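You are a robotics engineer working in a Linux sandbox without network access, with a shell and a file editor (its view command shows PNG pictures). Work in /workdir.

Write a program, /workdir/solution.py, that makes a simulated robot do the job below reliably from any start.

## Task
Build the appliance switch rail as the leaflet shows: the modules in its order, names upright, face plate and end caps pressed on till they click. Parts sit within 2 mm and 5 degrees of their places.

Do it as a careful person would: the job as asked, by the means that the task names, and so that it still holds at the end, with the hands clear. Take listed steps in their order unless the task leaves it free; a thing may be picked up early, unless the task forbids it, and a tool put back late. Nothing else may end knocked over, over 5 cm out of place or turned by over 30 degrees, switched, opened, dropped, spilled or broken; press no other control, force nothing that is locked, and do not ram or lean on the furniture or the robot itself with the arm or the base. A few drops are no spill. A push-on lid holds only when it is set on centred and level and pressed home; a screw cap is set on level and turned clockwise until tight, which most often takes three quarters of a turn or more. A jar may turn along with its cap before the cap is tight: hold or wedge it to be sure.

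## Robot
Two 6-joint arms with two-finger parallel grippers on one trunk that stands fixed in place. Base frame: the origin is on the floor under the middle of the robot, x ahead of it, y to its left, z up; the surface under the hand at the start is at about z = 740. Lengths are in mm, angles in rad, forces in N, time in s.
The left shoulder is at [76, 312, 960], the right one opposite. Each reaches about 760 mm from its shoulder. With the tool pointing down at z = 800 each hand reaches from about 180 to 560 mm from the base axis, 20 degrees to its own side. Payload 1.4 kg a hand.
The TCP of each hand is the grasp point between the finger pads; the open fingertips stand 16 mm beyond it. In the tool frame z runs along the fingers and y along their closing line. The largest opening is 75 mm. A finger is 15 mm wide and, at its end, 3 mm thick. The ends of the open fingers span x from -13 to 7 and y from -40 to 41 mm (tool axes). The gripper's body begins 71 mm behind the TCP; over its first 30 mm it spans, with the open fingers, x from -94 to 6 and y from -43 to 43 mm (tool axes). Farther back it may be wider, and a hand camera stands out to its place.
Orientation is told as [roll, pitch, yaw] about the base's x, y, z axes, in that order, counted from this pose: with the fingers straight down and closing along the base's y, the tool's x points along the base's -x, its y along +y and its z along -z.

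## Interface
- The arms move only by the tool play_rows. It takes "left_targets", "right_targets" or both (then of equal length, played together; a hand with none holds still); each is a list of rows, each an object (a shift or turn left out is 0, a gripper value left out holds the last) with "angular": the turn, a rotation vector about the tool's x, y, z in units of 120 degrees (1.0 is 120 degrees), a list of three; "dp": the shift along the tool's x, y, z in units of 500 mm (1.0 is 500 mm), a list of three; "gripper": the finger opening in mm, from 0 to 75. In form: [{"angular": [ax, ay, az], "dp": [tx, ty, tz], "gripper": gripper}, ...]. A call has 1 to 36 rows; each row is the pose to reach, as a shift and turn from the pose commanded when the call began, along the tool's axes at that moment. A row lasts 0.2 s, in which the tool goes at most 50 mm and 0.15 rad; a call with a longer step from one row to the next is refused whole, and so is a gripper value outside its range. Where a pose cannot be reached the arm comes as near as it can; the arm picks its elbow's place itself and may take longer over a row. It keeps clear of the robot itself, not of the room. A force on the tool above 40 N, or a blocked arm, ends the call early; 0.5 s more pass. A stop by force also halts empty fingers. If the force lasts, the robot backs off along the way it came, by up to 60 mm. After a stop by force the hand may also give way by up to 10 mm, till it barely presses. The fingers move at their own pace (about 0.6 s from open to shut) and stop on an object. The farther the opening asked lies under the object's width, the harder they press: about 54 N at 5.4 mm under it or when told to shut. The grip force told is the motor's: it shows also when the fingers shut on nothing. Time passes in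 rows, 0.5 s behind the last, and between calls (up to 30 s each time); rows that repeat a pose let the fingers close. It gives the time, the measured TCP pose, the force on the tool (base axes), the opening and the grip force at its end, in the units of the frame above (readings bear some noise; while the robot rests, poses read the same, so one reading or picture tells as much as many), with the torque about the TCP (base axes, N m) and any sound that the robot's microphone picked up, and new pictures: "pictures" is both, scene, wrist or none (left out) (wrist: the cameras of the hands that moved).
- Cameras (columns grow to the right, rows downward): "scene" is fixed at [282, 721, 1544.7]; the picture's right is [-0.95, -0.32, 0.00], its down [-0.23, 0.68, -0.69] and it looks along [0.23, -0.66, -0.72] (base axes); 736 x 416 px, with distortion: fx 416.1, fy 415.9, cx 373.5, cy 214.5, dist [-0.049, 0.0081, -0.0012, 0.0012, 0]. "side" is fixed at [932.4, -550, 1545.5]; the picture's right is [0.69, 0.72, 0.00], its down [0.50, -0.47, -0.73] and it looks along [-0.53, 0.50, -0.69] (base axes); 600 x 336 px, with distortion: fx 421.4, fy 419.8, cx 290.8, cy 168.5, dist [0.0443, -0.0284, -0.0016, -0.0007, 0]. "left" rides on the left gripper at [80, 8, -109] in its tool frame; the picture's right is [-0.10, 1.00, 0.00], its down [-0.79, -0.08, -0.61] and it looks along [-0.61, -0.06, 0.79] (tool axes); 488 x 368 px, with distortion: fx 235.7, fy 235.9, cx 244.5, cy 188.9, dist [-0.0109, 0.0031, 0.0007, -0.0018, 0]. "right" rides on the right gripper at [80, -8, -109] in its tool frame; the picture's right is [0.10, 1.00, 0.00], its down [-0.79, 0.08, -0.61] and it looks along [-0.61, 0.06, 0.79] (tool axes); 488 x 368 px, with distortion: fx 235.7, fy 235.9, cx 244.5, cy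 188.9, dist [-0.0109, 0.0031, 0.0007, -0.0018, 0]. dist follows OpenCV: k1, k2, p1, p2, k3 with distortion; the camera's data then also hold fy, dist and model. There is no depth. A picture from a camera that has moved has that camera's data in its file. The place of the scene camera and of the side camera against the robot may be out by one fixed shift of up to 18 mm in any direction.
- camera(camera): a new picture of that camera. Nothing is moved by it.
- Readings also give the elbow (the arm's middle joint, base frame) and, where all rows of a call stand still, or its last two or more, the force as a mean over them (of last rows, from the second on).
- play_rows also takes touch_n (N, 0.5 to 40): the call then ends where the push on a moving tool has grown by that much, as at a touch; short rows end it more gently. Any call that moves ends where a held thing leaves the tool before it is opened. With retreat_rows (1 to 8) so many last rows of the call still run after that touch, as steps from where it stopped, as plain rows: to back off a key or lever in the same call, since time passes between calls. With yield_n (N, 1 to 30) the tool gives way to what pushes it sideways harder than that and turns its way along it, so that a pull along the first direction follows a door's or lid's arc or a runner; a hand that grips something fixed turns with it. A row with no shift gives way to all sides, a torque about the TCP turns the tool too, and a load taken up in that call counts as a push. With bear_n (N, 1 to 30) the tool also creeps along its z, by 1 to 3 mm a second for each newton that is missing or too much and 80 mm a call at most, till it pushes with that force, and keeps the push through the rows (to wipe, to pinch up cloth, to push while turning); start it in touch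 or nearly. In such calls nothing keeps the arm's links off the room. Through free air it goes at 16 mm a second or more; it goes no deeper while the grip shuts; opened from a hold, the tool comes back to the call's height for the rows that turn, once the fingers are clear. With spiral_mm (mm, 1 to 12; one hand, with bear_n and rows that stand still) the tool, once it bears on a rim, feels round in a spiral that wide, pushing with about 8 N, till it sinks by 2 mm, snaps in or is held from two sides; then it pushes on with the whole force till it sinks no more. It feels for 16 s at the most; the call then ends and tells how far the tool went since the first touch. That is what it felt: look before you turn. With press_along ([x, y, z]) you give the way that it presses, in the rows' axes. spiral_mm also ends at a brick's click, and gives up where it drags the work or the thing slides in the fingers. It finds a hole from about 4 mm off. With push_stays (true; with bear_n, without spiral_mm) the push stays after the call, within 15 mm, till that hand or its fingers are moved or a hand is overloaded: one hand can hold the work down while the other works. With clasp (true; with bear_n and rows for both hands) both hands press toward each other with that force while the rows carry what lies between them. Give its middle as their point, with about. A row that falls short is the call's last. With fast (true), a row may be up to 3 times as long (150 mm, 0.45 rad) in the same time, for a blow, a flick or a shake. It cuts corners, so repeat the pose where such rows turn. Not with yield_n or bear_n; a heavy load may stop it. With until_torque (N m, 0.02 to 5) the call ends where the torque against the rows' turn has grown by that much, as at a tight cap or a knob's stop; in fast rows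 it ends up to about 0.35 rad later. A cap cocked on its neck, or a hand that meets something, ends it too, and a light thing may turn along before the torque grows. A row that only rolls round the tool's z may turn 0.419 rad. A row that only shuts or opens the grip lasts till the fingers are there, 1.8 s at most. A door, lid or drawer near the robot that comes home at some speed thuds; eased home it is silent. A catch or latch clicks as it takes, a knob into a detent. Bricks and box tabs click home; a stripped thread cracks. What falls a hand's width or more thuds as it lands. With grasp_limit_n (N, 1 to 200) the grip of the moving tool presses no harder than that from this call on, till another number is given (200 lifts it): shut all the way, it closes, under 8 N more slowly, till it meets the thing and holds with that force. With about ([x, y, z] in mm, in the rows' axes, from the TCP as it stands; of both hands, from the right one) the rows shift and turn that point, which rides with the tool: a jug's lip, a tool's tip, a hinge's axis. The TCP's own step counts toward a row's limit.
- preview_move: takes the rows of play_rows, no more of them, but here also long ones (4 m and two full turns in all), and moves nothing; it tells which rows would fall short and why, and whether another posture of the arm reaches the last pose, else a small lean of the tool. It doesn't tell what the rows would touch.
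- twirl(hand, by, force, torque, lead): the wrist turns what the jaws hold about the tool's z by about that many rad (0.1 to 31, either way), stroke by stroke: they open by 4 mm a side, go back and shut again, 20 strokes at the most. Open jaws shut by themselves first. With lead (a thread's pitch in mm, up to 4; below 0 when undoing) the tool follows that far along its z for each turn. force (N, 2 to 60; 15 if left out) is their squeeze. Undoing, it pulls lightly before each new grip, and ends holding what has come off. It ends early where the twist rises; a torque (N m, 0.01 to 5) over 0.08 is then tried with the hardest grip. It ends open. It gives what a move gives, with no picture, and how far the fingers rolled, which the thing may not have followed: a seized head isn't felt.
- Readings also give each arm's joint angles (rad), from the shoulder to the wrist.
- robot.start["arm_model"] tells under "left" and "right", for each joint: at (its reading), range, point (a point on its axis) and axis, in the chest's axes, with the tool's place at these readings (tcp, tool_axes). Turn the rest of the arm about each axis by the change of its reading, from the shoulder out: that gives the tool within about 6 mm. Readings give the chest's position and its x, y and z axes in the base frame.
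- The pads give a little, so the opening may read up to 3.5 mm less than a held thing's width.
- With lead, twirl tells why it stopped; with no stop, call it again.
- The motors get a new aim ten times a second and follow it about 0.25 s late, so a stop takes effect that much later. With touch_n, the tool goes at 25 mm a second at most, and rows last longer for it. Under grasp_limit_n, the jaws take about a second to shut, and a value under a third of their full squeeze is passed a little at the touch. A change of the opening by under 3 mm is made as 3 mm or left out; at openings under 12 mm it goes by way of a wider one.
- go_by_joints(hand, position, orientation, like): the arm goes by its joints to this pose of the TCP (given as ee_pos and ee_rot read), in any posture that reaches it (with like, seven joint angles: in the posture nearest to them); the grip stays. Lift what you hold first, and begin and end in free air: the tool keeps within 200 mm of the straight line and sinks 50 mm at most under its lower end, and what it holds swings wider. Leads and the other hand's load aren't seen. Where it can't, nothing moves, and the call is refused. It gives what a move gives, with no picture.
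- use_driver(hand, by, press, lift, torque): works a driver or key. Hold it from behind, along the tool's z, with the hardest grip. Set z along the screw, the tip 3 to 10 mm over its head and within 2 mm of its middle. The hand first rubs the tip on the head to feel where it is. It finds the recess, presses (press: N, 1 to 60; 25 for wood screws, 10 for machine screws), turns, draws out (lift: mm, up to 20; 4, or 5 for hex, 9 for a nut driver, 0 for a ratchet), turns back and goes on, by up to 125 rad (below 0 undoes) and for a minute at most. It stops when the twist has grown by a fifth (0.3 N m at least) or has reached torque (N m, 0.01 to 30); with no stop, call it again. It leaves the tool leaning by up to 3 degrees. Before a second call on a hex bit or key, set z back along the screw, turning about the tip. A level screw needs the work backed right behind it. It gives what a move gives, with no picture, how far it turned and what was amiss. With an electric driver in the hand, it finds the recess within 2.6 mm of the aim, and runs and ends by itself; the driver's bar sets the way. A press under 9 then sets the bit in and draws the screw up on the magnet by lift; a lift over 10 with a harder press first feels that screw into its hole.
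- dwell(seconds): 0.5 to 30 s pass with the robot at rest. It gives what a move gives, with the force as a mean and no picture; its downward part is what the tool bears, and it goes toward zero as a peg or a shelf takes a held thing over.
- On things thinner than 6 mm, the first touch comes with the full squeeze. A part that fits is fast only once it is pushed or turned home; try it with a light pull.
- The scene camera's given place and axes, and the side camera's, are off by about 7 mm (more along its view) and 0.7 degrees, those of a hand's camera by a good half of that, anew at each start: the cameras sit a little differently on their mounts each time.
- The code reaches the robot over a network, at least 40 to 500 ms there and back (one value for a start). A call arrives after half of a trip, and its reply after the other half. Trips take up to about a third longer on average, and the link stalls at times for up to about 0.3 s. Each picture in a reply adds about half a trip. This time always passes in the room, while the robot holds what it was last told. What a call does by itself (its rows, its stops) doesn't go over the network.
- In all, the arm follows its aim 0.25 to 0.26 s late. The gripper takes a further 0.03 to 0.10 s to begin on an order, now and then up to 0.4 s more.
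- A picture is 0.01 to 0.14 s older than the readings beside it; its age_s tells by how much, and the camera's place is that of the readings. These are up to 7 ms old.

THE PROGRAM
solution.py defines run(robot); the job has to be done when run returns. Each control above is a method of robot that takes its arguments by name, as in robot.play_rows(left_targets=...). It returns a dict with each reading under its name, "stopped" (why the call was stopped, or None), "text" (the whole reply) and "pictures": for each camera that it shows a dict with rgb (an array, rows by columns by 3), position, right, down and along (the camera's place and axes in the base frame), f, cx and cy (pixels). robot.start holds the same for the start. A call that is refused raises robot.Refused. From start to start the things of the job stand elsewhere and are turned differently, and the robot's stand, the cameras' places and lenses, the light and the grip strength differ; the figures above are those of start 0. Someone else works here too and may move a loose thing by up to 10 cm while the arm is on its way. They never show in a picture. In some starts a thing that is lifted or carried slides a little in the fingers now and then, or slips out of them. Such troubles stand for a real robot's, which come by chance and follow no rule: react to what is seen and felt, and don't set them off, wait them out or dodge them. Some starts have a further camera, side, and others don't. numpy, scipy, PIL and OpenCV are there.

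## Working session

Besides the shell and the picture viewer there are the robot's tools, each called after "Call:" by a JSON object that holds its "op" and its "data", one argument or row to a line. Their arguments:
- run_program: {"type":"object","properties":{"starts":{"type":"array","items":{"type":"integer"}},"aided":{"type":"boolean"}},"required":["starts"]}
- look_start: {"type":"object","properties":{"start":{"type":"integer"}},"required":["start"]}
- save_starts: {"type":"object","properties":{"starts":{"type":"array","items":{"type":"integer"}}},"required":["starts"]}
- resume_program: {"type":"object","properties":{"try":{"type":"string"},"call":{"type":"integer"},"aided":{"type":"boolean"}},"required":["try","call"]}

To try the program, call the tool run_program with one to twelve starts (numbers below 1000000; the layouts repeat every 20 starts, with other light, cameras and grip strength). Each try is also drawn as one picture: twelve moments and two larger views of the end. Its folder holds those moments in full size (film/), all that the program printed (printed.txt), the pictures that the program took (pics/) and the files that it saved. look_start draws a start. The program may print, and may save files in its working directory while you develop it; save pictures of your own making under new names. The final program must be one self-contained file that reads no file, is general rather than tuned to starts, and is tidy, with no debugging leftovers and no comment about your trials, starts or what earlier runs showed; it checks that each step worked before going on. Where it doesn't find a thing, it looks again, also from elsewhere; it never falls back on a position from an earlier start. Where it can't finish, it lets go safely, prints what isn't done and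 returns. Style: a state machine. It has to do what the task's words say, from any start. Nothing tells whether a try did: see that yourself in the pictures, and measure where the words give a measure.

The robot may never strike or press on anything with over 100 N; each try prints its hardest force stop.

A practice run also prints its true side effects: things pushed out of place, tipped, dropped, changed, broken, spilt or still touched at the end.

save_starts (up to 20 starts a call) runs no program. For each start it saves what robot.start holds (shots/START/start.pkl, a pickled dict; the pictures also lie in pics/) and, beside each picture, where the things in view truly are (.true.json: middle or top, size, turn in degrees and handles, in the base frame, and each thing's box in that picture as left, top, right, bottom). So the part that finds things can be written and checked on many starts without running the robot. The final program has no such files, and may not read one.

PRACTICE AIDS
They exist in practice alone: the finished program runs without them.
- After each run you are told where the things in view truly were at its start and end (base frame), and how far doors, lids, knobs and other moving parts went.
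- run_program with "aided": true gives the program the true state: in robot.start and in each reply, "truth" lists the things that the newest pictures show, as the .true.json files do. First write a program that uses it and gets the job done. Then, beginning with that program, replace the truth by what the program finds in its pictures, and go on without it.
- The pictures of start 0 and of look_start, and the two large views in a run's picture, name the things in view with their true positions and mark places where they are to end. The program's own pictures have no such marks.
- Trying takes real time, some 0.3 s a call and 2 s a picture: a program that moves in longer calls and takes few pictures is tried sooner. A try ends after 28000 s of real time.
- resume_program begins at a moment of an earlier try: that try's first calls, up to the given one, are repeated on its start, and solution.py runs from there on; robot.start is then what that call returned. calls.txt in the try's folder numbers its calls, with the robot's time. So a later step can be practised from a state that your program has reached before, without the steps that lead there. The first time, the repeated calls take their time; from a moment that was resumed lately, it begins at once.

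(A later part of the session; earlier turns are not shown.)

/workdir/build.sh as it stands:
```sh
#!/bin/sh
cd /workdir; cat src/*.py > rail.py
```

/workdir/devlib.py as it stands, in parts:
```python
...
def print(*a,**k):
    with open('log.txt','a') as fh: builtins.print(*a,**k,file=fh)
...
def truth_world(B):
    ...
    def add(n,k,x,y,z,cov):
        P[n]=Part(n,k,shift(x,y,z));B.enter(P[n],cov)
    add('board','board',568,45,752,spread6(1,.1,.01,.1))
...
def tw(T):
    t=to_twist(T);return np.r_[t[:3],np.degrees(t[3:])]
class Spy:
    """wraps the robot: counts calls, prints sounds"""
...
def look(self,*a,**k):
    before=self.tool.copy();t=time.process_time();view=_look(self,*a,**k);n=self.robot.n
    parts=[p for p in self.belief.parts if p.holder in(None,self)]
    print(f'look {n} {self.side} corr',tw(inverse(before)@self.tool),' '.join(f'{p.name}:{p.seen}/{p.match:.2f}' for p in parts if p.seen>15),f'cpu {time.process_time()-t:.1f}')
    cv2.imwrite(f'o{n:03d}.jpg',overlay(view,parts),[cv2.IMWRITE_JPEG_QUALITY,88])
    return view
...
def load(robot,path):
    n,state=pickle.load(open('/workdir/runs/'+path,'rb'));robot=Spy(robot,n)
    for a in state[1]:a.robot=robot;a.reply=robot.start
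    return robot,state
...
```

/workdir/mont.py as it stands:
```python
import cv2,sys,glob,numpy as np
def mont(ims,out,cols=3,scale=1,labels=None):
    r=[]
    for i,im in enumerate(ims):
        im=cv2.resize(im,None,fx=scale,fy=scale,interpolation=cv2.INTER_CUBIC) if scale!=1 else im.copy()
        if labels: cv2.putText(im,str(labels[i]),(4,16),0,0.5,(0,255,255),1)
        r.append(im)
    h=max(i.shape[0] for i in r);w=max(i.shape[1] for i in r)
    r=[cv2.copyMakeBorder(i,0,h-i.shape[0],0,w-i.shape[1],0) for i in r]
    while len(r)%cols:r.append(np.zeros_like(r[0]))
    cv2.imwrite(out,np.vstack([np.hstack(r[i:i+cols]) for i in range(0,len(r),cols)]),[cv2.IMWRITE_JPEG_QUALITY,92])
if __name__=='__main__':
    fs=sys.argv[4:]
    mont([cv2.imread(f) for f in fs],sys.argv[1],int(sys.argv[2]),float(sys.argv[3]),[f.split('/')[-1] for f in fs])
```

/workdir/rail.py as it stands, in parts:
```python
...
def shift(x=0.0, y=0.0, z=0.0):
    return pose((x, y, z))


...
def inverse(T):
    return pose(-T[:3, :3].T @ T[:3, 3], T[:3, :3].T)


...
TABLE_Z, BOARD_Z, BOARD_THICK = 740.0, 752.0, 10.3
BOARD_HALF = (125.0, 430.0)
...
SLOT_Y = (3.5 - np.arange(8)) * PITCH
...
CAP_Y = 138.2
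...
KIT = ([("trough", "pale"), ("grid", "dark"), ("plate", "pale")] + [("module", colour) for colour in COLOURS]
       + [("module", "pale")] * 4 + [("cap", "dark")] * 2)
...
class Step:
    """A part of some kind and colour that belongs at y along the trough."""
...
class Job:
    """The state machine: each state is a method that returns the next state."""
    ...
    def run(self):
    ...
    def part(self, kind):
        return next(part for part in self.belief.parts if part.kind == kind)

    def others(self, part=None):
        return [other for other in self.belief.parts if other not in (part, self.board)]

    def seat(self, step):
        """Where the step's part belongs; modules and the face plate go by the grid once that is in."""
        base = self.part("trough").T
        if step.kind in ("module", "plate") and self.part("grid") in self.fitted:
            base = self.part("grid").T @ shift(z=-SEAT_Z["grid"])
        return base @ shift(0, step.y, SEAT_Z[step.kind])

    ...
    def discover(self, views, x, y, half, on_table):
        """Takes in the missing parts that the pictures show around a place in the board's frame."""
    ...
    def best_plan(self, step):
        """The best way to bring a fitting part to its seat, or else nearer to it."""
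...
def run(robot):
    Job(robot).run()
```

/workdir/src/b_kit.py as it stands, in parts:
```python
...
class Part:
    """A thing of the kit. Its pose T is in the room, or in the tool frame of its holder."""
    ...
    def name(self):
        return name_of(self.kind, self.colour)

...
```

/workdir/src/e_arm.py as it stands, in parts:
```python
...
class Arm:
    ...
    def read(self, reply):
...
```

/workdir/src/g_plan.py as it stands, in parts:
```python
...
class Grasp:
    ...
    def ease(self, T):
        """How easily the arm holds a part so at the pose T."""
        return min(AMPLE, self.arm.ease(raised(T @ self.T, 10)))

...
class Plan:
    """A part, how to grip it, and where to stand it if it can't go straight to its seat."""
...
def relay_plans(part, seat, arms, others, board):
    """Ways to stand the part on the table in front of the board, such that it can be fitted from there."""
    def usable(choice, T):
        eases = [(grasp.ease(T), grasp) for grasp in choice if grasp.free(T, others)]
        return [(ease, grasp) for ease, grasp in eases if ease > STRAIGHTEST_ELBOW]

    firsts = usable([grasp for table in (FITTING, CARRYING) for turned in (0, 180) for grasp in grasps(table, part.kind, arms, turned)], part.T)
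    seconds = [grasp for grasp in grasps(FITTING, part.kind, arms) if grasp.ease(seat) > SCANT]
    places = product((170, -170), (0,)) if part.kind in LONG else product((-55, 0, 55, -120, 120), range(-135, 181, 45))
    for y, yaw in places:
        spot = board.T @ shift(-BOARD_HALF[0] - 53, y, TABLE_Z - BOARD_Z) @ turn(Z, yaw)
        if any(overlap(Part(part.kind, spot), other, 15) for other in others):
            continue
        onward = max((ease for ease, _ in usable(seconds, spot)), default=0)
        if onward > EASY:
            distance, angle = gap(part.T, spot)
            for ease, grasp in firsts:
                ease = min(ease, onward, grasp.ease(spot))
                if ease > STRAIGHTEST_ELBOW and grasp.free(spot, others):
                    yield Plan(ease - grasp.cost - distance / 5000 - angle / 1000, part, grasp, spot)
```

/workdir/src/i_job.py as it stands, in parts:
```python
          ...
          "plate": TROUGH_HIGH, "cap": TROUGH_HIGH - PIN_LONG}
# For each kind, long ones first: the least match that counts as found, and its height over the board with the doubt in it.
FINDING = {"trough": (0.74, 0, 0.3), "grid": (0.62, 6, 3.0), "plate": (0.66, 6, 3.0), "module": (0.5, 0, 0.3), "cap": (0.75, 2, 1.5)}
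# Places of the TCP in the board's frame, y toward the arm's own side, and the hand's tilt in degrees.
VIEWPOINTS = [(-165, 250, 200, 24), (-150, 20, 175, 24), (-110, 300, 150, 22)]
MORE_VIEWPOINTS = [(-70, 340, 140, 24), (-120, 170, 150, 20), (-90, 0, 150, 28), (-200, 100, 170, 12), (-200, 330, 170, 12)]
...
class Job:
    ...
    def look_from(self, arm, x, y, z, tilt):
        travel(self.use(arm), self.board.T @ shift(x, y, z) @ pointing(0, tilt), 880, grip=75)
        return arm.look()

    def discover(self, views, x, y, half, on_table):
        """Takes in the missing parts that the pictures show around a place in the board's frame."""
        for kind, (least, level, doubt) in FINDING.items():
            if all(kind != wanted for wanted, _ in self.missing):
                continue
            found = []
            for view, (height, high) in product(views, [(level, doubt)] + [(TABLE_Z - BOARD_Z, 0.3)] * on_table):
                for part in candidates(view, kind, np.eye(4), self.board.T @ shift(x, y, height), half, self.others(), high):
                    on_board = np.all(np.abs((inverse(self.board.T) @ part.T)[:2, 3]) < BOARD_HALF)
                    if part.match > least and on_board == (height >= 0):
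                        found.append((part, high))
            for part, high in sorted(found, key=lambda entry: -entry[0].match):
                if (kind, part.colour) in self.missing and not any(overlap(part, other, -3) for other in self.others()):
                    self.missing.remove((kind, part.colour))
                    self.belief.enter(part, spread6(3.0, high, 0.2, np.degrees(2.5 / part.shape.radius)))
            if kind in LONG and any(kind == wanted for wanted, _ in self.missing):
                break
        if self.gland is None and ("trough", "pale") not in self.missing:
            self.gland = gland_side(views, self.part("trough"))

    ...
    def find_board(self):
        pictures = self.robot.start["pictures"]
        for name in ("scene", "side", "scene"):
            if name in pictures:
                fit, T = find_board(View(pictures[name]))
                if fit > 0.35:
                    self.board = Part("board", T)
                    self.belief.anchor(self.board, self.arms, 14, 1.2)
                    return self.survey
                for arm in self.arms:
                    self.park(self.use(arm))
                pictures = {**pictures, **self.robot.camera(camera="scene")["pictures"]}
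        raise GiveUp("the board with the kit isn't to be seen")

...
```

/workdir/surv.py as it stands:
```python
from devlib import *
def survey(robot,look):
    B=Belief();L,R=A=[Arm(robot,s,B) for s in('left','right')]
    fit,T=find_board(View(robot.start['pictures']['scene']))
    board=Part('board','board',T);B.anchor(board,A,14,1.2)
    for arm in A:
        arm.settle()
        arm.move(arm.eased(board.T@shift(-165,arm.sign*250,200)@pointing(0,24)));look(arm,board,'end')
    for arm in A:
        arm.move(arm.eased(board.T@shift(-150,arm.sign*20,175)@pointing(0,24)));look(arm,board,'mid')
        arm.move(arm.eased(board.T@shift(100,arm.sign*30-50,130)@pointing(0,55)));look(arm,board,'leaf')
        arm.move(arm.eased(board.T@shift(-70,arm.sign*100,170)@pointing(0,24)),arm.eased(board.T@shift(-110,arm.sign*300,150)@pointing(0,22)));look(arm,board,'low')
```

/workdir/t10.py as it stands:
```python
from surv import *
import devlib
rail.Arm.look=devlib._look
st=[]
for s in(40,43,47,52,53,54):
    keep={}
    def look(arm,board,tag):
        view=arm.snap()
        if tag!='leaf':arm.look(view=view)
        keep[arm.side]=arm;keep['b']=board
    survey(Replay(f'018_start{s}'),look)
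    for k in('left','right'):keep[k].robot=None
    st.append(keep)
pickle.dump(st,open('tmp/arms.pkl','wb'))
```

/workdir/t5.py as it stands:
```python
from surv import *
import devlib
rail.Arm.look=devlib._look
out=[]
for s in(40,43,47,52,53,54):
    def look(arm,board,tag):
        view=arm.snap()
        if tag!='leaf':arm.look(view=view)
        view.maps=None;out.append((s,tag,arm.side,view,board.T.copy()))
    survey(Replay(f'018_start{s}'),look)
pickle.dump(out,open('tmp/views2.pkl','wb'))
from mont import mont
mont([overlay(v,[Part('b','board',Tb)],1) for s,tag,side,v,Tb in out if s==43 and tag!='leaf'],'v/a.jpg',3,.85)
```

```bash
cd /workdir && python3 - <<'E'
s=open('devlib.py').read()
s=s.replace("P[n]=Part(n,k,shift(x,y,z))","P[n]=Part(k,shift(x,y,z))")
s=s.replace("f'{p.name}:{p.seen}/{p.match:.2f}'","f'{p.name.split()[0] if p.kind==\"module\" else p.kind}:{p.seen}/{p.match:.2f}'")
s+='''
class DevJob(Job):
    first='find_board'
    def find_board(s):
        return Job.find_board(s) if s.first=='find_board' else getattr(s,s.first)
def _wrap(name):
    f=getattr(Job,name)
    def g(s):
        rb=s.robot;t=time.process_time()
        if name=='choose' and rb.n:
            keep=[a.reply for a in s.arms];s.robot=None
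            for a in s.arms:a.robot=a.reply=None
            tr,s.trouble=s.trouble,None
            pickle.dump((rb.n,s),open(f'ck{rb.n:03d}.pkl','wb'));s.robot=rb;s.trouble=tr
            for a,k in zip(s.arms,keep):a.robot=rb;a.reply=k
        print(f'## {name} call {rb.n} t={rb.last.get("time_s")}', s.steps[0].name if s.steps else '')
        if name=='recover':print('   TROUBLE',s.trouble)
        if name in('release','press','recover') and s.arm.held and s.steps:print('   off',tw(inverse(s.seat(s.steps[0]))@s.arm.held.world),'clicked',s.arm.clicked,'open',s.arm.opening)
        r=f(s)
        if name=='choose' and r==s.pick:
            p=s.plan;print(f'   plan {p.part.name} {p.grasp.arm.side} merit {p.merit:.2f} cost {p.grasp.cost:.3f} at',tw(inverse(s.board.T)@p.part.T)+(568,45,752,0,0,0),'' if p.spot is None else tw(inverse(s.board.T)@p.spot)+(568,45,752,0,0,0),f'cpu {time.process_time()-t:.1f}')
        if name in('survey','search'):print('   missing',s.missing,'gland',s.gland,[(p.name,(tw(inverse(s.board.T)@p.T)+(568,45,752,0,0,0))[[0,1,2,5]].round().tolist(),round(float(p.match),2)) for p in s.others() if p not in s.fitted],f'cpu {time.process_time()-t:.1f}')
        return r
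    g.__name__=name;return g
for _n in'survey search read_leaflet choose pick put_aside fit press release inspect recover give_up'.split():setattr(DevJob,_n,_wrap(_n))
def dev_run(robot,ck=None):
    if ck:
        n,job=pickle.load(open('/workdir/runs/'+ck,'rb'));robot=Spy(robot,n);job.robot=robot;job.first='choose'
        for a in job.arms:a.robot=robot;a.reply=robot.start
    else:job=DevJob(Spy(robot))
    job.run()
'''
open('devlib.py','w').write(s)
E
sed -i "s/Part('board','board',T)/Part('board',T)/" surv.py; sed -i "s/Part('b','board',Tb)/Part('board',Tb)/" t5.py; python3 t5.py && python3 t10.py; cat > t13.py <<'E'
from devlib import *
V=pickle.load(open('tmp/views2.pkl','rb'));st=pickle.load(open('tmp/arms.pkl','rb'))
np.set_printoptions(precision=0,suppress=True,linewidth=200)
for s,k in zip((40,43,47,52,53,54),st):
    j=Job.__new__(Job);j.arms=[k['left'],k['right']];j.belief=k['left'].belief;j.board=k['b'];j.missing=list(KIT);j.fitted={};j.gland=None
    t=time.time();j.discover([v for s_,tag,side,v,Tb in V if s_==s and tag!='leaf'],0,0,np.add(BOARD_HALF,10),False)
    W=lambda T:(tw(inverse(j.board.T)@T)+(568,45,752,0,0,0))[[0,1,2,5]]
    print(s,f'{time.time()-t:.1f}s',j.missing,j.gland,' '.join(f'{p.name[:4]}{W(p.T)}{p.match:.2f}' for p in j.others()))
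    steps=[Step('plate','pale'),Step('grid','dark')]+[Step('module',c,SLOT_Y[i]) for c,i in(('red',0),('blue',2),('yellow',4),('green',6),('pale',1),('pale',3),('pale',5),('pale',7))]+[Step('cap','dark',CAP_Y),Step('cap','dark',-CAP_Y)]
    out=[]
    for sp in steps:
        while 1:
            t=time.time();p=j.best_plan(sp);out.append(f'{sp.name[:3]} {p.grasp.arm.side[0]}{p.grasp.cost/.025:.0f} {p.merit:.2f}'+(f'->{W(p.spot)[[1,3]]} {time.time()-t:.0f}s' if p.spot is not None else ''))
            if p.spot is None:break
            p.part.T=p.spot
        if sp.kind!='plate':p.part.T=j.seat(sp);j.fitted[p.part]=sp
    print('   ',' | '.join(out))
E
python3 t13.py
```

```text
40 7.4s [('module', 'pale')] 1 trou[485.  45. 752.  -0.]0.92 grid[574.  45. 758.   1.]0.83 face[660.  46. 758.  -0.]0.75 gree[ 494. -161.  752.    3.]0.92 blue[568. 415. 752.  -1.]0.90 fuse[494. 250. 752.  -1.]0.81 fuse[494. 380. 752.  -0.]0.80 red [ 494. -223.  752.   -2.]0.72 yell[494. 314. 752.  -4.]0.72 fuse[ 493. -290.  752.    1.]0.66 end [494. 446. 753.   1.]0.97 end [ 493. -355.  754.    0.]0.93Traceback (most recent call last):
  File "/workdir/t13.py", line 13, in <module>
    t=time.time();p=j.best_plan(sp);out.append(f'{sp.name[:3]} {p.grasp.arm.side[0]}{p.grasp.cost/.025:.0f} {p.merit:.2f}'+(f'->{W(p.spot)[[1,3]]} {time.time()-t:.0f}s' if p.spot is not None else ''))
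                    ~~~~~~~~~~~^^^^
  File "/workdir/rail.py", line 1435, in best_plan
    raise GiveUp(f"no hand can get at the {step.name}")
rail.GiveUp: no hand can get at the fuse
```

```bash
cd /workdir && python3 - <<'E'
def sub(f,a,b,n=1):
    s=open(f).read();assert a in s,(f,a);open(f,'w').write(s.replace(a,b,n))
f='src/i_job.py'
sub(f,'"module": (0.5, 0, 0.3)','"module": (0.46, 0, 0.3)')
sub(f,'''        for arm in self.arms:
            views = [self.look_from(arm, x, y * arm.sign, z, tilt) for x, y, z, tilt in MORE_VIEWPOINTS + VIEWPOINTS]
            self.discover(views, -50, 0, np.add(BOARD_HALF, 100), True)
''','''        for x, y, z, tilt in MORE_VIEWPOINTS + VIEWPOINTS:
            views = [self.look_from(arm, x, y * arm.sign, z, tilt) for arm in self.arms]
            self.discover(views, -50, 0, np.add(BOARD_HALF, 100), True)
''')
E
./build.sh; python3 t13.py
```

```text
40 6.3s [] 1 trou[485.  45. 752.  -0.]0.92 grid[574.  45. 758.   1.]0.83 face[660.  46. 758.  -0.]0.75 gree[ 494. -161.  752.    3.]0.92 blue[568. 415. 752.  -1.]0.90 fuse[494. 250. 752.  -1.]0.81 fuse[494. 380. 752.  -0.]0.80 red [ 494. -223.  752.   -2.]0.72 yell[494. 314. 752.  -4.]0.72 fuse[ 493. -290.  752.    1.]0.66 fuse[ 568. -324.  752.   -3.]0.49 end [494. 446. 753.   1.]0.97 end [ 493. -355.  754.    0.]0.93
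    fac l1 0.74->[215.   0.] 0s | fac l0 0.85 | gri l0 0.85 | red r0 0.81->[-75.   0.] 1s | red l0 0.85 | blu l3 0.58 | yel l2 0.80 | gre r2 0.80 | fus l0 0.85 | fus l0 0.85 | fus r4 0.73 | fus r0 0.75 | end l1 0.82 | end r0 0.85
43 6.2s [] 1 trou[485.  44. 752.   0.]0.91 grid[573.  44. 758.  -0.]0.89 face[659.  45. 758.  -1.]0.82 gree[ 494. -162.  752.    3.]0.90 blue[569. 415. 752.   1.]0.88 red [ 493. -225.  752.   -0.]0.84 fuse[493. 380. 752.  -1.]0.81 yell[493. 315. 752.   0.]0.80 fuse[493. 250. 752.   1.]0.79 fuse[ 493. -291.  752.    0.]0.78 fuse[ 569. -325.  752.   -5.]0.60 end [493. 445. 754.   1.]0.97 end [ 494. -356.  753.   -1.]0.96
    fac l1 0.74->[-125.    0.] 0s | fac l2 0.80 | gri l0 0.85 | red r0 0.79->[45.  0.] 1s | red l0 0.85 | blu l3 0.42 | yel l2 0.78 | gre r4 0.75 | fus l0 0.85 | fus l0 0.85 | fus r5 0.65 | fus r0 0.76->[45.  0.] 1s | fus r0 0.80 | end l1 0.82 | end r0 0.85
47 6.3s [] 1 trou[485.  43. 752.  -0.]0.89 grid[572.  46. 759.   0.]0.88 face[659.  47. 758.  -0.]0.84 gree[ 493. -161.  752.    3.]0.94 blue[568. 415. 752.   3.]0.88 fuse[493. 380. 752.   2.]0.83 fuse[ 493. -290.  752.   -0.]0.81 red [ 493. -224.  752.    1.]0.81 yell[493. 314. 752.  -4.]0.80 fuse[493. 249. 752.  -1.]0.78 fuse[ 568. -325.  752.    1.]0.73 end [494. 446. 753.   1.]0.96 end [ 493. -355.  754.    1.]0.91
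    fac l0 0.77->[215.   0.] 0s | fac l0 0.85 | gri l0 0.85 | red r0 0.81->[-75.   0.] 1s | red l0 0.85 | blu l3 0.67 | yel l0 0.85 | gre r0 0.85 | fus l0 0.85 | fus l0 0.85 | fus r4 0.75 | fus r0 0.85 | end l0 0.85 | end r0 0.85
52 5.9s [('module', 'blue')] 1 trou[484.  46. 752.   0.]0.86 grid[570.  45. 760.  -0.]0.82 face[659.  47. 757.   0.]0.80 red [ 494. -225.  752.   -1.]0.88 gree[ 493. -160.  752.   -1.]0.83 yell[493. 316. 752.   3.]0.75 fuse[ 493. -290.  752.    1.]0.74 fuse[493. 380. 752.   1.]0.66 fuse[493. 250. 752.   1.]0.59 fuse[ 568. -325.  752.    1.]0.53 end [ 494. -356.  753.   -0.]0.95 end [494. 445. 753.   1.]0.88Traceback (most recent call last):
  File "/workdir/t13.py", line 13, in <module>
    t=time.time();p=j.best_plan(sp);out.append(f'{sp.name[:3]} {p.grasp.arm.side[0]}{p.grasp.cost/.025:.0f} {p.merit:.2f}'+(f'->{W(p.spot)[[1,3]]} {time.time()-t:.0f}s' if p.spot is not None else ''))
                    ~~~~~~~~~~~^^^^
  File "/workdir/rail.py", line 1435, in best_plan
    raise GiveUp(f"no hand can get at the {step.name}")
rail.GiveUp: no hand can get at the blue module
```

```bash
cd /workdir && python3 - <<'E'
def sub(f,a,b,n=1):
    s=open(f).read();assert a in s,(f,a);open(f,'w').write(s.replace(a,b,n))
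f='src/i_job.py'
sub(f,'''# For each kind, long ones first: the least match that counts as found, and its height over the board with the doubt in it.
FINDING = {"trough": (0.74, 0, 0.3), "grid": (0.62, 6, 3.0), "plate": (0.66, 6, 3.0), "module": (0.46, 0, 0.3), "cap": (0.75, 2, 1.5)}
''','''# For each kind, long ones first: the least match that counts as found, and the height of its rack on the board.
FINDING = {"trough": (0.74, 0), "grid": (0.62, 8), "plate": (0.66, 8), "module": (0.46, 0), "cap": (0.75, 2)}
''')
sub(f,'half, on_table):','half, astray):')
sub(f,'(least, level, doubt) in','(least, rack) in')
sub(f,'''for view, (height, high) in product(views, [(level, doubt)] + [(TABLE_Z - BOARD_Z, 0.3)] * on_table):
''','''for view, height in product(views, {rack, 0, TABLE_Z - BOARD_Z} if astray else [rack]):
                high = 1.5 if height > 0 else 0.3
''')
f='src/g_plan.py'
sub(f,'max((ease for ease, _ in usable(seconds, spot)), default=0)','max((ease - grasp.cost for ease, grasp in usable(seconds, spot)), default=0)')
sub(f,'ease = min(ease, onward, grasp.ease(spot))','ease = min(ease, grasp.ease(spot))')
sub(f,'Plan(ease - grasp.cost - distance','Plan(ease + onward - grasp.cost - distance')
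E
./build.sh; cat > solution.py <<'E'
import sys;sys.path.insert(0,'/workdir')
from devlib import *
def run(robot): dev_run(robot)
E
cp solution.py dev_solution.py
```

```text
(no output)
```

Call:
{"op": "run_program", "data": {
  "starts": [100,101,102,103,104,113]
}}

```text
start 100: the program ran to its end; ended at 564 s after 342 calls; force stops 0; side effects: none; picture: runs/019_start100/film.png
truly, at the start (base frame, mm): module grid middle [571.0, 45.0, 768.0], turned -90.0 degrees; red hob module middle [493.0, -225.0, 774.0], turned -90.0 degrees; white fuse module middle [493.0, 250.0, 774.0], turned -90.0 degrees; blue fridge module middle [568.0, 415.0, 774.0], turned -90.0 degrees; white fuse module middle [493.0, 380.0, 774.0], turned -90.0 degrees; yellow hood module middle [493.0, 315.0, 774.0], turned -90.0 degrees; white fuse module middle [568.0, -325.0, 774.0], turned -90.0 degrees; green washer module middle [493.0, -160.0, 774.0], turned -90.0 degrees; white fuse module middle [493.0, -290.0, 774.0], turned -90.0 degrees; face plate middle [656.0, 45.0, 767.0], turned -90.0 degrees; end cap middle [493.0, 445.0, 766.0], turned -90.0 degrees; end cap middle [493.0, -355.0, 766.0], turned -90.0 degrees; aluminium trough middle [484.0, 56.0, 769.0], turned -90.0 degrees; switch kit board middle [568.0, 45.0, 751.0], turned -90.0 degrees
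truly, at the end (base frame, mm): module grid middle [484.0, 45.0, 786.0], turned -90.0 degrees; red hob module middle [483.0, 143.0, 788.0], turned -90.0 degrees; white fuse module middle [483.0, 59.0, 788.0], turned -90.0 degrees; blue fridge module middle [483.0, 87.0, 788.0], turned -90.0 degrees; white fuse module middle [483.0, 115.0, 788.0], turned -90.0 degrees; yellow hood module middle [484.0, 31.0, 788.0], turned -90.0 degrees; white fuse module middle [484.0, -52.0, 788.0], turned -90.0 degrees; green washer module middle [484.0, -24.0, 788.0], turned -90.0 degrees; white fuse module middle [484.0, 3.0, 788.0], turned -90.0 degrees; face plate middle [483.0, 45.0, 793.0], turned -90.0 degrees; end cap middle [483.0, 183.0, 790.0], turned -90.0 degrees; end cap middle [483.0, -93.0, 790.0], turned -90.0 degrees; aluminium trough middle [483.0, 56.0, 769.0], turned -90.0 degrees; switch kit board middle [568.0, 45.0, 751.0], turned -90.0 degrees
truly, parts that move: laser bracket slides from 0 (shut) to 160 (open) mm: -0 at the start, -0 to -0 on the way, -0 at the end
Setback: the left hand doesn't get into place with the red module
Setback: the fuse didn't go in
Setback: the fuse didn't go in
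Setback: the fuse didn't go in
Setback: the left hand doesn't get into place with the face plate
Setback: the end cap didn't go in
The red module may not sit right.
The yellow module may not sit right.
The fuse may not sit right.
The fuse may not sit right.
The fuse may not sit right.
The rail is built.

start 101: the program ran to its end; ended at 474 s after 308 calls; force stops 0; side effects: none; picture: runs/019_start101/film.png
truly, at the start (base frame, mm): module grid middle [571.0, 45.0, 768.0], turned -90.0 degrees; red hob module middle [493.0, -225.0, 774.0], turned -90.0 degrees; white fuse module middle [493.0, 250.0, 774.0], turned -90.0 degrees; blue fridge module middle [568.0, 415.0, 774.0], turned -90.0 degrees; white fuse module middle [493.0, 380.0, 774.0], turned -90.0 degrees; yellow hood module middle [493.0, 315.0, 774.0], turned -90.0 degrees; white fuse module middle [568.0, -325.0, 774.0], turned -90.0 degrees; green washer module middle [493.0, -160.0, 774.0], turned -90.0 degrees; white fuse module middle [493.0, -290.0, 774.0], turned -90.0 degrees; face plate middle [656.0, 45.0, 767.0], turned -90.0 degrees; end cap middle [493.0, 445.0, 766.0], turned -90.0 degrees; end cap middle [493.0, -355.0, 766.0], turned -90.0 degrees; aluminium trough middle [484.0, 56.0, 769.0], turned -90.0 degrees; switch kit board middle [568.0, 45.0, 751.0], turned -90.0 degrees
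truly, at the end (base frame, mm): module grid middle [484.0, 45.0, 786.0], turned -90.0 degrees; red hob module middle [483.0, 144.0, 788.0], turned -90.0 degrees; white fuse module middle [483.0, 116.0, 788.0], turned -90.0 degrees; blue fridge module middle [483.0, 88.0, 788.0], turned -90.0 degrees; white fuse module middle [483.0, 60.0, 788.0], turned -90.0 degrees; yellow hood module middle [483.0, 32.0, 788.0], turned -90.0 degrees; white fuse module middle [483.0, -52.0, 788.0], turned -90.0 degrees; green washer module middle [483.0, -24.0, 788.0], turned -90.0 degrees; white fuse module middle [483.0, 4.0, 788.0], turned -90.0 degrees; face plate middle [483.0, 45.0, 793.0], turned -90.0 degrees; end cap middle [483.0, 183.0, 790.0], turned -90.0 degrees; end cap middle [483.0, -93.0, 790.0], turned -90.0 degrees; aluminium trough middle [483.0, 56.0, 769.0], turned -90.0 degrees; switch kit board middle [568.0, 45.0, 751.0], turned -90.0 degrees
truly, parts that move: laser bracket slides from 0 (shut) to 160 (open) mm: -0 at the start, -0 to -0 on the way, -0 at the end; laser pole crank turns from 0 (shut) to 2880 (open) degrees: -0 at the start, -0 to -0 on the way, -0 at the end
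Setback: the fuse isn't where it was
Setback: the end cap didn't go in
The grid may not sit right.
The green module may not sit right.
The fuse may not sit right.
The face plate may not sit right.
The rail is built.

start 102: the program ran to its end; ended at 574 s after 284 calls; force stops 0; side effects: none; picture: runs/019_start102/film.png
truly, at the start (base frame, mm): module grid middle [571.0, 45.0, 768.0], turned -90.0 degrees; red hob module middle [493.0, -225.0, 774.0], turned -90.0 degrees; white fuse module middle [493.0, 250.0, 774.0], turned -90.0 degrees; blue fridge module middle [568.0, 415.0, 774.0], turned -90.0 degrees; white fuse module middle [493.0, 380.0, 774.0], turned -90.0 degrees; yellow hood module middle [493.0, 315.0, 774.0], turned -90.0 degrees; white fuse module middle [568.0, -325.0, 774.0], turned -90.0 degrees; green washer module middle [493.0, -160.0, 774.0], turned -90.0 degrees; white fuse module middle [493.0, -290.0, 774.0], turned -90.0 degrees; face plate middle [656.0, 45.0, 767.0], turned -90.0 degrees; end cap middle [493.0, 445.0, 766.0], turned -90.0 degrees; end cap middle [493.0, -355.0, 766.0], turned -90.0 degrees
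truly, at the end (base frame, mm): module grid middle [484.0, 45.0, 786.0], turned -90.0 degrees; red hob module middle [483.0, 143.0, 788.0], turned -90.0 degrees; white fuse module middle [483.0, 59.0, 788.0], turned -90.0 degrees; blue fridge module middle [483.0, 87.0, 788.0], turned -90.0 degrees; white fuse module middle [483.0, 115.0, 788.0], turned -90.0 degrees; yellow hood module middle [483.0, 31.0, 788.0], turned -90.0 degrees; white fuse module middle [483.0, -53.0, 788.0], turned -90.0 degrees; green washer module middle [483.0, -25.0, 788.0], turned -90.0 degrees; white fuse module middle [483.0, 3.0, 788.0], turned -90.0 degrees; face plate middle [484.0, 45.0, 793.0], turned -90.0 degrees; end cap middle [484.0, 183.0, 790.0], turned -91.0 degrees; end cap middle [483.0, -93.0, 790.0], turned -90.0 degrees; aluminium trough middle [484.0, 56.0, 769.0], turned -90.0 degrees; switch kit board middle [568.0, 45.0, 751.0], turned -90.0 degrees
truly, parts that move: laser bracket slides from 0 (shut) to 160 (open) mm: -0 at the start, -0 to -0 on the way, -0 at the end
Setback: the face plate didn't go in
Setback: the end cap didn't go in
Setback: the end cap didn't go in
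The fuse may not sit right.
The rail is built.

start 103: the program ran to its end; ended at 450 s after 296 calls; force stops 0; side effects: none; picture: runs/019_start103/film.png
truly, at the start (base frame, mm): module grid middle [571.0, 45.0, 768.0], turned -90.0 degrees; red hob module middle [493.0, -225.0, 774.0], turned -90.0 degrees; white fuse module middle [493.0, 250.0, 774.0], turned -90.0 degrees; blue fridge module middle [568.0, 415.0, 774.0], turned -90.0 degrees; white fuse module middle [493.0, 380.0, 774.0], turned -90.0 degrees; yellow hood module middle [493.0, 315.0, 774.0], turned -90.0 degrees; white fuse module middle [568.0, -325.0, 774.0], turned -90.0 degrees; green washer module middle [493.0, -160.0, 774.0], turned -90.0 degrees; white fuse module middle [493.0, -290.0, 774.0], turned -90.0 degrees; face plate middle [656.0, 45.0, 767.0], turned -90.0 degrees; end cap middle [493.0, 445.0, 766.0], turned -90.0 degrees; end cap middle [493.0, -355.0, 766.0], turned -90.0 degrees
truly, at the end (base frame, mm): module grid middle [484.0, 45.0, 786.0], turned -90.0 degrees; red hob module middle [483.0, 143.0, 788.0], turned -90.0 degrees; white fuse module middle [483.0, 115.0, 788.0], turned -90.0 degrees; blue fridge module middle [483.0, 87.0, 788.0], turned -90.0 degrees; white fuse module middle [483.0, 59.0, 788.0], turned -90.0 degrees; yellow hood module middle [483.0, 31.0, 788.0], turned -90.0 degrees; white fuse module middle [483.0, -53.0, 788.0], turned -90.0 degrees; green washer module middle [483.0, -25.0, 788.0], turned -90.0 degrees; white fuse module middle [483.0, 3.0, 788.0], turned -90.0 degrees; face plate middle [483.0, 45.0, 793.0], turned -90.0 degrees; end cap middle [483.0, 183.0, 790.0], turned -90.0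 degrees; end cap middle [483.0, -93.0, 790.0], turned -90.0 degrees; aluminium trough middle [483.0, 56.0, 769.0], turned -90.0 degrees; switch kit board middle [568.0, 45.0, 751.0], turned -90.0 degrees
truly, parts that move: laser bracket slides from 0 (shut) to 160 (open) mm: -0 at the start, -0 to -0 on the way, -0 at the end; laser pole crank turns from 0 (shut) to 2880 (open) degrees: -0 at the start, -0 to -0 on the way, -0 at the end
Setback: the end cap didn't go in
The yellow module may not sit right.
The green module may not sit right.
The fuse may not sit right.
The fuse may not sit right.
The face plate may not sit right.
The rail is built.

start 104: the program ran to its end; ended at 482 s after 289 calls; force stops 0; side effects: none; picture: runs/019_start104/film.png
truly, at the start (base frame, mm): module grid middle [571.0, 45.0, 768.0], turned -90.0 degrees; red hob module middle [493.0, -225.0, 774.0], turned -90.0 degrees; white fuse module middle [493.0, 250.0, 774.0], turned -90.0 degrees; blue fridge module middle [568.0, 415.0, 774.0], turned -90.0 degrees; white fuse module middle [493.0, 380.0, 774.0], turned -90.0 degrees; yellow hood module middle [493.0, 315.0, 774.0], turned -90.0 degrees; white fuse module middle [568.0, -325.0, 774.0], turned -90.0 degrees; green washer module middle [493.0, -160.0, 774.0], turned -90.0 degrees; white fuse module middle [493.0, -290.0, 774.0], turned -90.0 degrees; face plate middle [656.0, 45.0, 767.0], turned -90.0 degrees; end cap middle [493.0, 445.0, 766.0], turned -90.0 degrees; end cap middle [493.0, -355.0, 766.0], turned -90.0 degrees; aluminium trough middle [484.0, 56.0, 769.0], turned -90.0 degrees; switch kit board middle [568.0, 45.0, 751.0], turned -90.0 degrees
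truly, at the end (base frame, mm): module grid middle [484.0, 45.0, 786.0], turned -90.0 degrees; red hob module middle [484.0, 143.0, 788.0], turned -90.0 degrees; white fuse module middle [483.0, 59.0, 788.0], turned -90.0 degrees; blue fridge module middle [484.0, 87.0, 788.0], turned -90.0 degrees; white fuse module middle [483.0, 115.0, 788.0], turned -90.0 degrees; yellow hood module middle [483.0, 31.0, 788.0], turned -90.0 degrees; white fuse module middle [484.0, -53.0, 788.0], turned -90.0 degrees; green washer module middle [484.0, -25.0, 788.0], turned -90.0 degrees; white fuse module middle [484.0, 3.0, 788.0], turned -90.0 degrees; face plate middle [483.0, 45.0, 793.0], turned -90.0 degrees; end cap middle [483.0, 183.0, 790.0], turned -90.0 degrees; end cap middle [483.0, -93.0, 790.0], turned -90.0 degrees; aluminium trough middle [483.0, 56.0, 769.0], turned -90.0 degrees; switch kit board middle [568.0, 45.0, 751.0], turned -90.0 degrees
truly, parts that move: laser bracket slides from 0 (shut) to 160 (open) mm: -0 at the start, -0 to -0 on the way, -0 at the end; pilot drill battery release button slides from 0 (shut) to 4 (open) mm: -0 at the start, -0 to -0 on the way, -0 at the end; laser pole crank turns from 0 (shut) to 2880 (open) degrees: -0 at the start, -0 to -0 on the way, -0 at the end
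Setback: the left hand doesn't get into place with the face plate
Setback: the fingers didn't close on the red module
Setback: the end cap didn't go in
The rail is built.

start 113: the program ran to its end; ended at 576 s after 298 calls; force stops 0; side effects: none; picture: runs/019_start113/film.png
truly, at the start (base frame, mm): module grid middle [571.0, 45.0, 768.0], turned -90.0 degrees; red hob module middle [493.0, -225.0, 774.0], turned -90.0 degrees; white fuse module middle [493.0, 250.0, 774.0], turned -90.0 degrees; blue fridge module middle [568.0, 415.0, 774.0], turned -90.0 degrees; white fuse module middle [493.0, 380.0, 774.0], turned -90.0 degrees; yellow hood module middle [493.0, 315.0, 774.0], turned -90.0 degrees; white fuse module middle [568.0, -325.0, 774.0], turned -90.0 degrees; green washer module middle [493.0, -160.0, 774.0], turned -90.0 degrees; white fuse module middle [493.0, -290.0, 774.0], turned -90.0 degrees; face plate middle [656.0, 45.0, 767.0], turned -90.0 degrees; end cap middle [493.0, 445.0, 766.0], turned -90.0 degrees; end cap middle [493.0, -355.0, 766.0], turned -90.0 degrees; aluminium trough middle [484.0, 56.0, 769.0], turned -90.0 degrees; switch kit board middle [568.0, 45.0, 751.0], turned -90.0 degrees
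truly, at the end (base frame, mm): module grid middle [484.0, 45.0, 786.0], turned -90.0 degrees; red hob module middle [483.0, 143.0, 788.0], turned -90.0 degrees; white fuse module middle [483.0, 59.0, 788.0], turned -90.0 degrees; blue fridge module middle [483.0, 87.0, 788.0], turned -90.0 degrees; white fuse module middle [483.0, 115.0, 788.0], turned -90.0 degrees; yellow hood module middle [483.0, 31.0, 788.0], turned -90.0 degrees; white fuse module middle [483.0, -53.0, 788.0], turned -90.0 degrees; green washer module middle [483.0, -25.0, 788.0], turned -90.0 degrees; white fuse module middle [483.0, 3.0, 788.0], turned -90.0 degrees; face plate middle [483.0, 45.0, 793.0], turned -90.0 degrees; end cap middle [484.0, 183.0, 790.0], turned -91.0 degrees; end cap middle [483.0, -93.0, 790.0], turned -90.0 degrees; aluminium trough middle [483.0, 56.0, 769.0], turned -90.0 degrees; switch kit board middle [568.0, 45.0, 751.0], turned -90.0 degrees
truly, parts that move: laser bracket slides from 0 (shut) to 160 (open) mm: -0 at the start, -0 to -0 on the way, -0 at the end
Setback: the end cap didn't go in
Setback: the end cap didn't go in
The rail is built.
```

```bash
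cd /workdir; for s in 100 101 102 103 104 113; do echo "=== $s"; grep -E "TROUBLE|   off|STOPPED|heard" runs/019_start$s/log.txt | sed 's/  */ /g' | cut -c1-110 | tr '\n' ';' | sed 's/clicked False/F/g; s/clicked True/T/g; s/ off //g'; echo; done
```

```text
=== 100
[-0.3 0.1 0.5 0.1 -0.4 -0.1] F open 60.0; TROUBLE the left hand doesn't get into place with the red module;[-0.6 0.3 0.7 -0.2 0. -0.1] F open 29.1;[-0.4 0.2 0.6 -0.1 0.1 0.1] F open 28.9;[-0.6 0.6 1.8 0. 0. 0.3] F open 28.9;[-0.5 0.1 1. -0.1 -0. -0.2] F open 28.9;[-0.4 1.2 1.9 0.2 -0.1 0.1] F open 28.9;[-0.2 1.4 2.7 0.1 -0.3 0.1] F open 28.9;[-0.2 -2. 2.4 -0.6 0.1 -0.2] F open 28.9; TROUBLE the fuse didn't go in;[-0.6 -8.5 6.7 -3.3 0.1 -0. ] F open 29.1; TROUBLE the fuse didn't go in;[-0.4 -8.8 6.9 -3.7 -0.1 -0.2] F open 29.1; TROUBLE the fuse didn't go in;[-0.4 -8.9 6.9 -4. 0. -0. ] F open 29.1;[-0.3 -1.3 2.1 -0.6 0.1 0.1] F open 29.1; TROUBLE the left hand doesn't get into place with the face plate;[-2.5 0.5 14.2 0.3 -7.6 0.1] F open 53.6;[-0.3 -1.2 0.5 -0.7 -0.1 0.4] F open 53.6; [call 282 ] heard: snap;[-0.5 -2.2 -1.4 -1. 0.2 0.3] T open 53.6;[-0.7 -0.9 1.3 0.1 0.1 0. ] F open 53.0; [call 304 ] heard: snap;[-0.2 -1.1 0.1 0.6 -0.1 0.1] T open 53.0; TROUBLE the end cap didn't go in;[-6.4 -3.8 7.6 -0.2 1.1 -0.7] F open 53.0;[-0.9 -1.1 2.2 -0.2 0.1 -0.1] F open 53.0; [call 334 ] heard: snap;[-0.6 -1.4 0.5 -0.9 0.4 -0. ] T open 52.8;
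=== 101
[ 0.7 -0.1 0.3 0.1 -0.3 0.3] F open 60.0;[-0.7 0.3 1. 0. 0.3 0.1] F open 28.8;[-0.5 0.6 1.5 0. 0.1 0. ] F open 28.8;[-0.6 0.9 1.7 -0.1 0.1 0.1] F open 28.8;[-0.3 -0.8 1.3 -0.5 0.1 -0.2] F open 28.8; TROUBLE the fuse isn't where it was;[-0.2 1.4 1.9 0.2 -0.2 0.1] F open 28.8;[-0.2 0.9 1.8 0.2 -0.3 0.1] F open 28.8;[-0.2 -0.9 1. -0.5 -0. -0.2] F open 28.8;[-0.2 -0.7 0.8 -0.7 -0.2 0. ] F open 28.8;[-0.4 -0.1 0.4 -0.6 -0.2 0. ] F open 53.5; [call 245 ] heard: snap;[-1. -0.6 -1.4 -0.6 0.1 -0. ] T open 53.5;[-0.7 -1.2 1. -0.6 0. 0.1] F open 52.8; [call 266 ] heard: snap;[-0.4 -1. -0.1 -0.4 -0. -0. ] T open 52.8; TROUBLE the end cap didn't go in;[-5.8 -3.3 9.1 -0.3 0.8 -0.1] F open 52.8;[-0.7 -2.7 3.7 -0.3 0.2 -0.1] F open 52.8; [call 301 ] heard: snap;[-0.8 -2.9 2.2 -0.8 -0.1 0. ] T open 52.8;
=== 102
[1. 0.5 0.1 0. 0. 0.1] F open 60.1;[-0.2 0.1 0.7 -0.1 0.1 0.1] F open 28.9;[-0.2 0.4 0.9 0.4 -0. 0.1] F open 28.9;[-0.7 0.8 1.4 0.3 0.3 0.2] F open 28.9;[-0.4 -0.8 1.1 -0.6 -0.1 -0.1] F open 29.0;[-0.4 0.9 1.6 0.3 -0. 0.3] F open 28.9;[-0.1 1. 1.8 0.3 -0.1 0.3] F open 28.9;[ 0.2 -1.3 1.1 -0.9 -0.2 -0.2] F open 28.9;[-0.4 -0.6 0.8 -0.4 0. -0. ] F open 28.9; TROUBLE the face plate didn't go in;[ 1. -1.1 7.1 -0.4 -0.9 -0.1] F open 53.5;[ 0.5 -0.2 0.5 -0.5 -0.1 0. ] F open 53.5; [call 219 ] heard: snap;[-0.3 -0.6 -1.2 -0.7 -0.1 0. ] T open 53.5; TROUBLE the end cap didn't go in;[-4.5 1.9 9. 0.4 0.4 0.1] F open 52.9;[-0.4 0.4 2.2 -0.1 -0.2 0.1] F open 52.9; [call 250 ] heard: snap;[-0.9 0.4 0.9 0.2 -0.2 -0.1] T open 52.9; TROUBLE the end cap didn't go in;[-2.9 -2.1 9.3 -0. 0.6 -0.3] F open 53.0;[-0.3 -2.3 3.4 -0.2 -0.3 -0. ] F open 53.0; [call 277 ] heard: snap;[-0.5 -2.4 1.5 -0.4 -0.3 0. ] T open 53.0;
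=== 103
[ 0.3 0.9 0.4 0. -0.1 0.2] F open 60.0;[-0.5 0.1 0.7 0.2 0.3 0.1] F open 29.0;[-0.3 0.2 0.6 -0.1 0. 0.3] F open 29.0;[-0.7 0.2 0.9 -0. 0.3 0.1] F open 29.0;[-0.3 -0.2 0.7 -0.5 -0. -0.1] F open 28.9;[-0.5 0.9 1.7 0.3 0.1 0.1] F open 29.0;[-0.3 0.5 1.3 0.3 -0.2 0.1] F open 28.9;[-0.2 -0.6 0.9 -0.7 -0.2 -0.1] F open 28.9;[-0.3 -0.2 0.4 -0.4 -0. -0. ] F open 29.0;[ 0. -0.3 0.3 -0.7 -0.4 0.1] F open 53.5; [call 230 ] heard: snap;[-0.3 -1.4 -1.5 -1.3 -0.1 0. ] T open 53.5;[-0.2 -0.3 1.9 -0.5 -0.3 0.5] F open 53.0; [call 254 ] heard: snap;[-0.2 -0.5 0.5 -0.4 -0.4 0.4] T open 53.0; TROUBLE the end cap didn't go in;[-5. -2.5 9.2 -0.1 0.8 -0.3] F open 53.0;[-0.3 -2.6 3.5 -0.1 0.3 -0.1] F open 53.0; [call 289 ] heard: snap;[-0.3 -2.2 2.1 -0.7 0.3 0.2] T open 53.0;
=== 104
 TROUBLE the left hand doesn't get into place with the face plate;[ 0.2 0.1 0.1 0.1 -0.2 0.1] F open 60.0; TROUBLE the fingers didn't close on the red module;[-0.7 0.1 0.6 0.1 0.3 0. ] F open 29.0;[-0.5 0.4 1.4 0. 0.1 0.1] F open 29.0;[-0.3 0.7 1.3 0.1 -0.1 0.3] F open 29.0;[-0.5 -0.6 1. -0.7 -0. 0. ] F open 29.0;[-0.6 0.9 1.1 0. 0.1 0. ] F open 29.0;[-0.2 0.8 1.1 -0.2 -0.2 0.2] F open 29.0;[ 0.2 -0.9 0.9 -0.9 -0.4 -0.2] F open 29.0;[-0.1 -0.6 0.9 -0.8 -0.1 -0.2] F open 29.0;[-0.6 -0. 0.1 -0.5 -0.5 0.1] F open 53.4; [call 236 ] heard: snap;[-1.2 -0.5 -1.9 -0.5 0. 0.1] T open 53.4;[-0.8 -0.5 1.4 0.3 0.1 -0.2] F open 53.1; [call 255 ] heard: snap;[-0.9 -0.8 0. 0.5 0.1 -0.2] T open 53.1; TROUBLE the end cap didn't go in;[-3. -2.4 9.2 0.4 0.4 -0.2] F open 53.1;[-0.3 -2.7 3.8 0.1 -0.3 -0.1] F open 53.1; [call 282 ] heard: snap;[-1. -2.8 2.2 -0.3 -0. -0.1] T open 53.1;
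=== 113
[-0.1 0.5 0.1 0. 0.1 -0.1] F open 59.9;[-0.7 0.4 1.1 -0.1 0.2 0.1] F open 29.0;[-0.1 0.2 0.4 -0.2 -0. 0.5] F open 29.0;[-0.5 0.7 1.3 -0.1 -0.1 0. ] F open 29.0;[-0.3 -0.1 0.9 -0.3 -0.1 -0.1] F open 29.0;[-0.1 1.5 2. 0.1 -0.1 0.4] F open 29.0;[-0.3 1.2 1.6 -0.1 -0.3 0.2] F open 29.0;[-0.2 -1.1 1.8 -0.3 -0.1 -0. ] F open 29.0;[-0.2 -1.2 1.7 -0.6 0. -0.2] F open 29.0;[-0.2 -0.2 0.1 -0.6 -0.6 0.2] F open 53.5; [call 230 ] heard: snap;[-1. -2.3 -2. -1.2 -0.2 -0. ] T open 53.5; TROUBLE the end cap didn't go in;[-3. 1.2 8.4 0.3 0.4 -0.1] F open 52.9;[-0.4 -2. -0. -0.6 -0. -0.4] F open 52.9; [call 258 ] heard: snap;[ 0.1 -2.4 -1.4 -0.3 -0.3 -0.3] T open 52.9; TROUBLE the end cap didn't go in;[-7.8 -3.8 8.5 0. 1.4 -0.5] F open 52.9;[-0.6 -1.5 3. 4.6 -0.1 -0.1] F open 52.9; [call 291 ] heard: snap;[-1.4 -1.1 1.7 4.2 0.1 0. ] T open 52.9;
```

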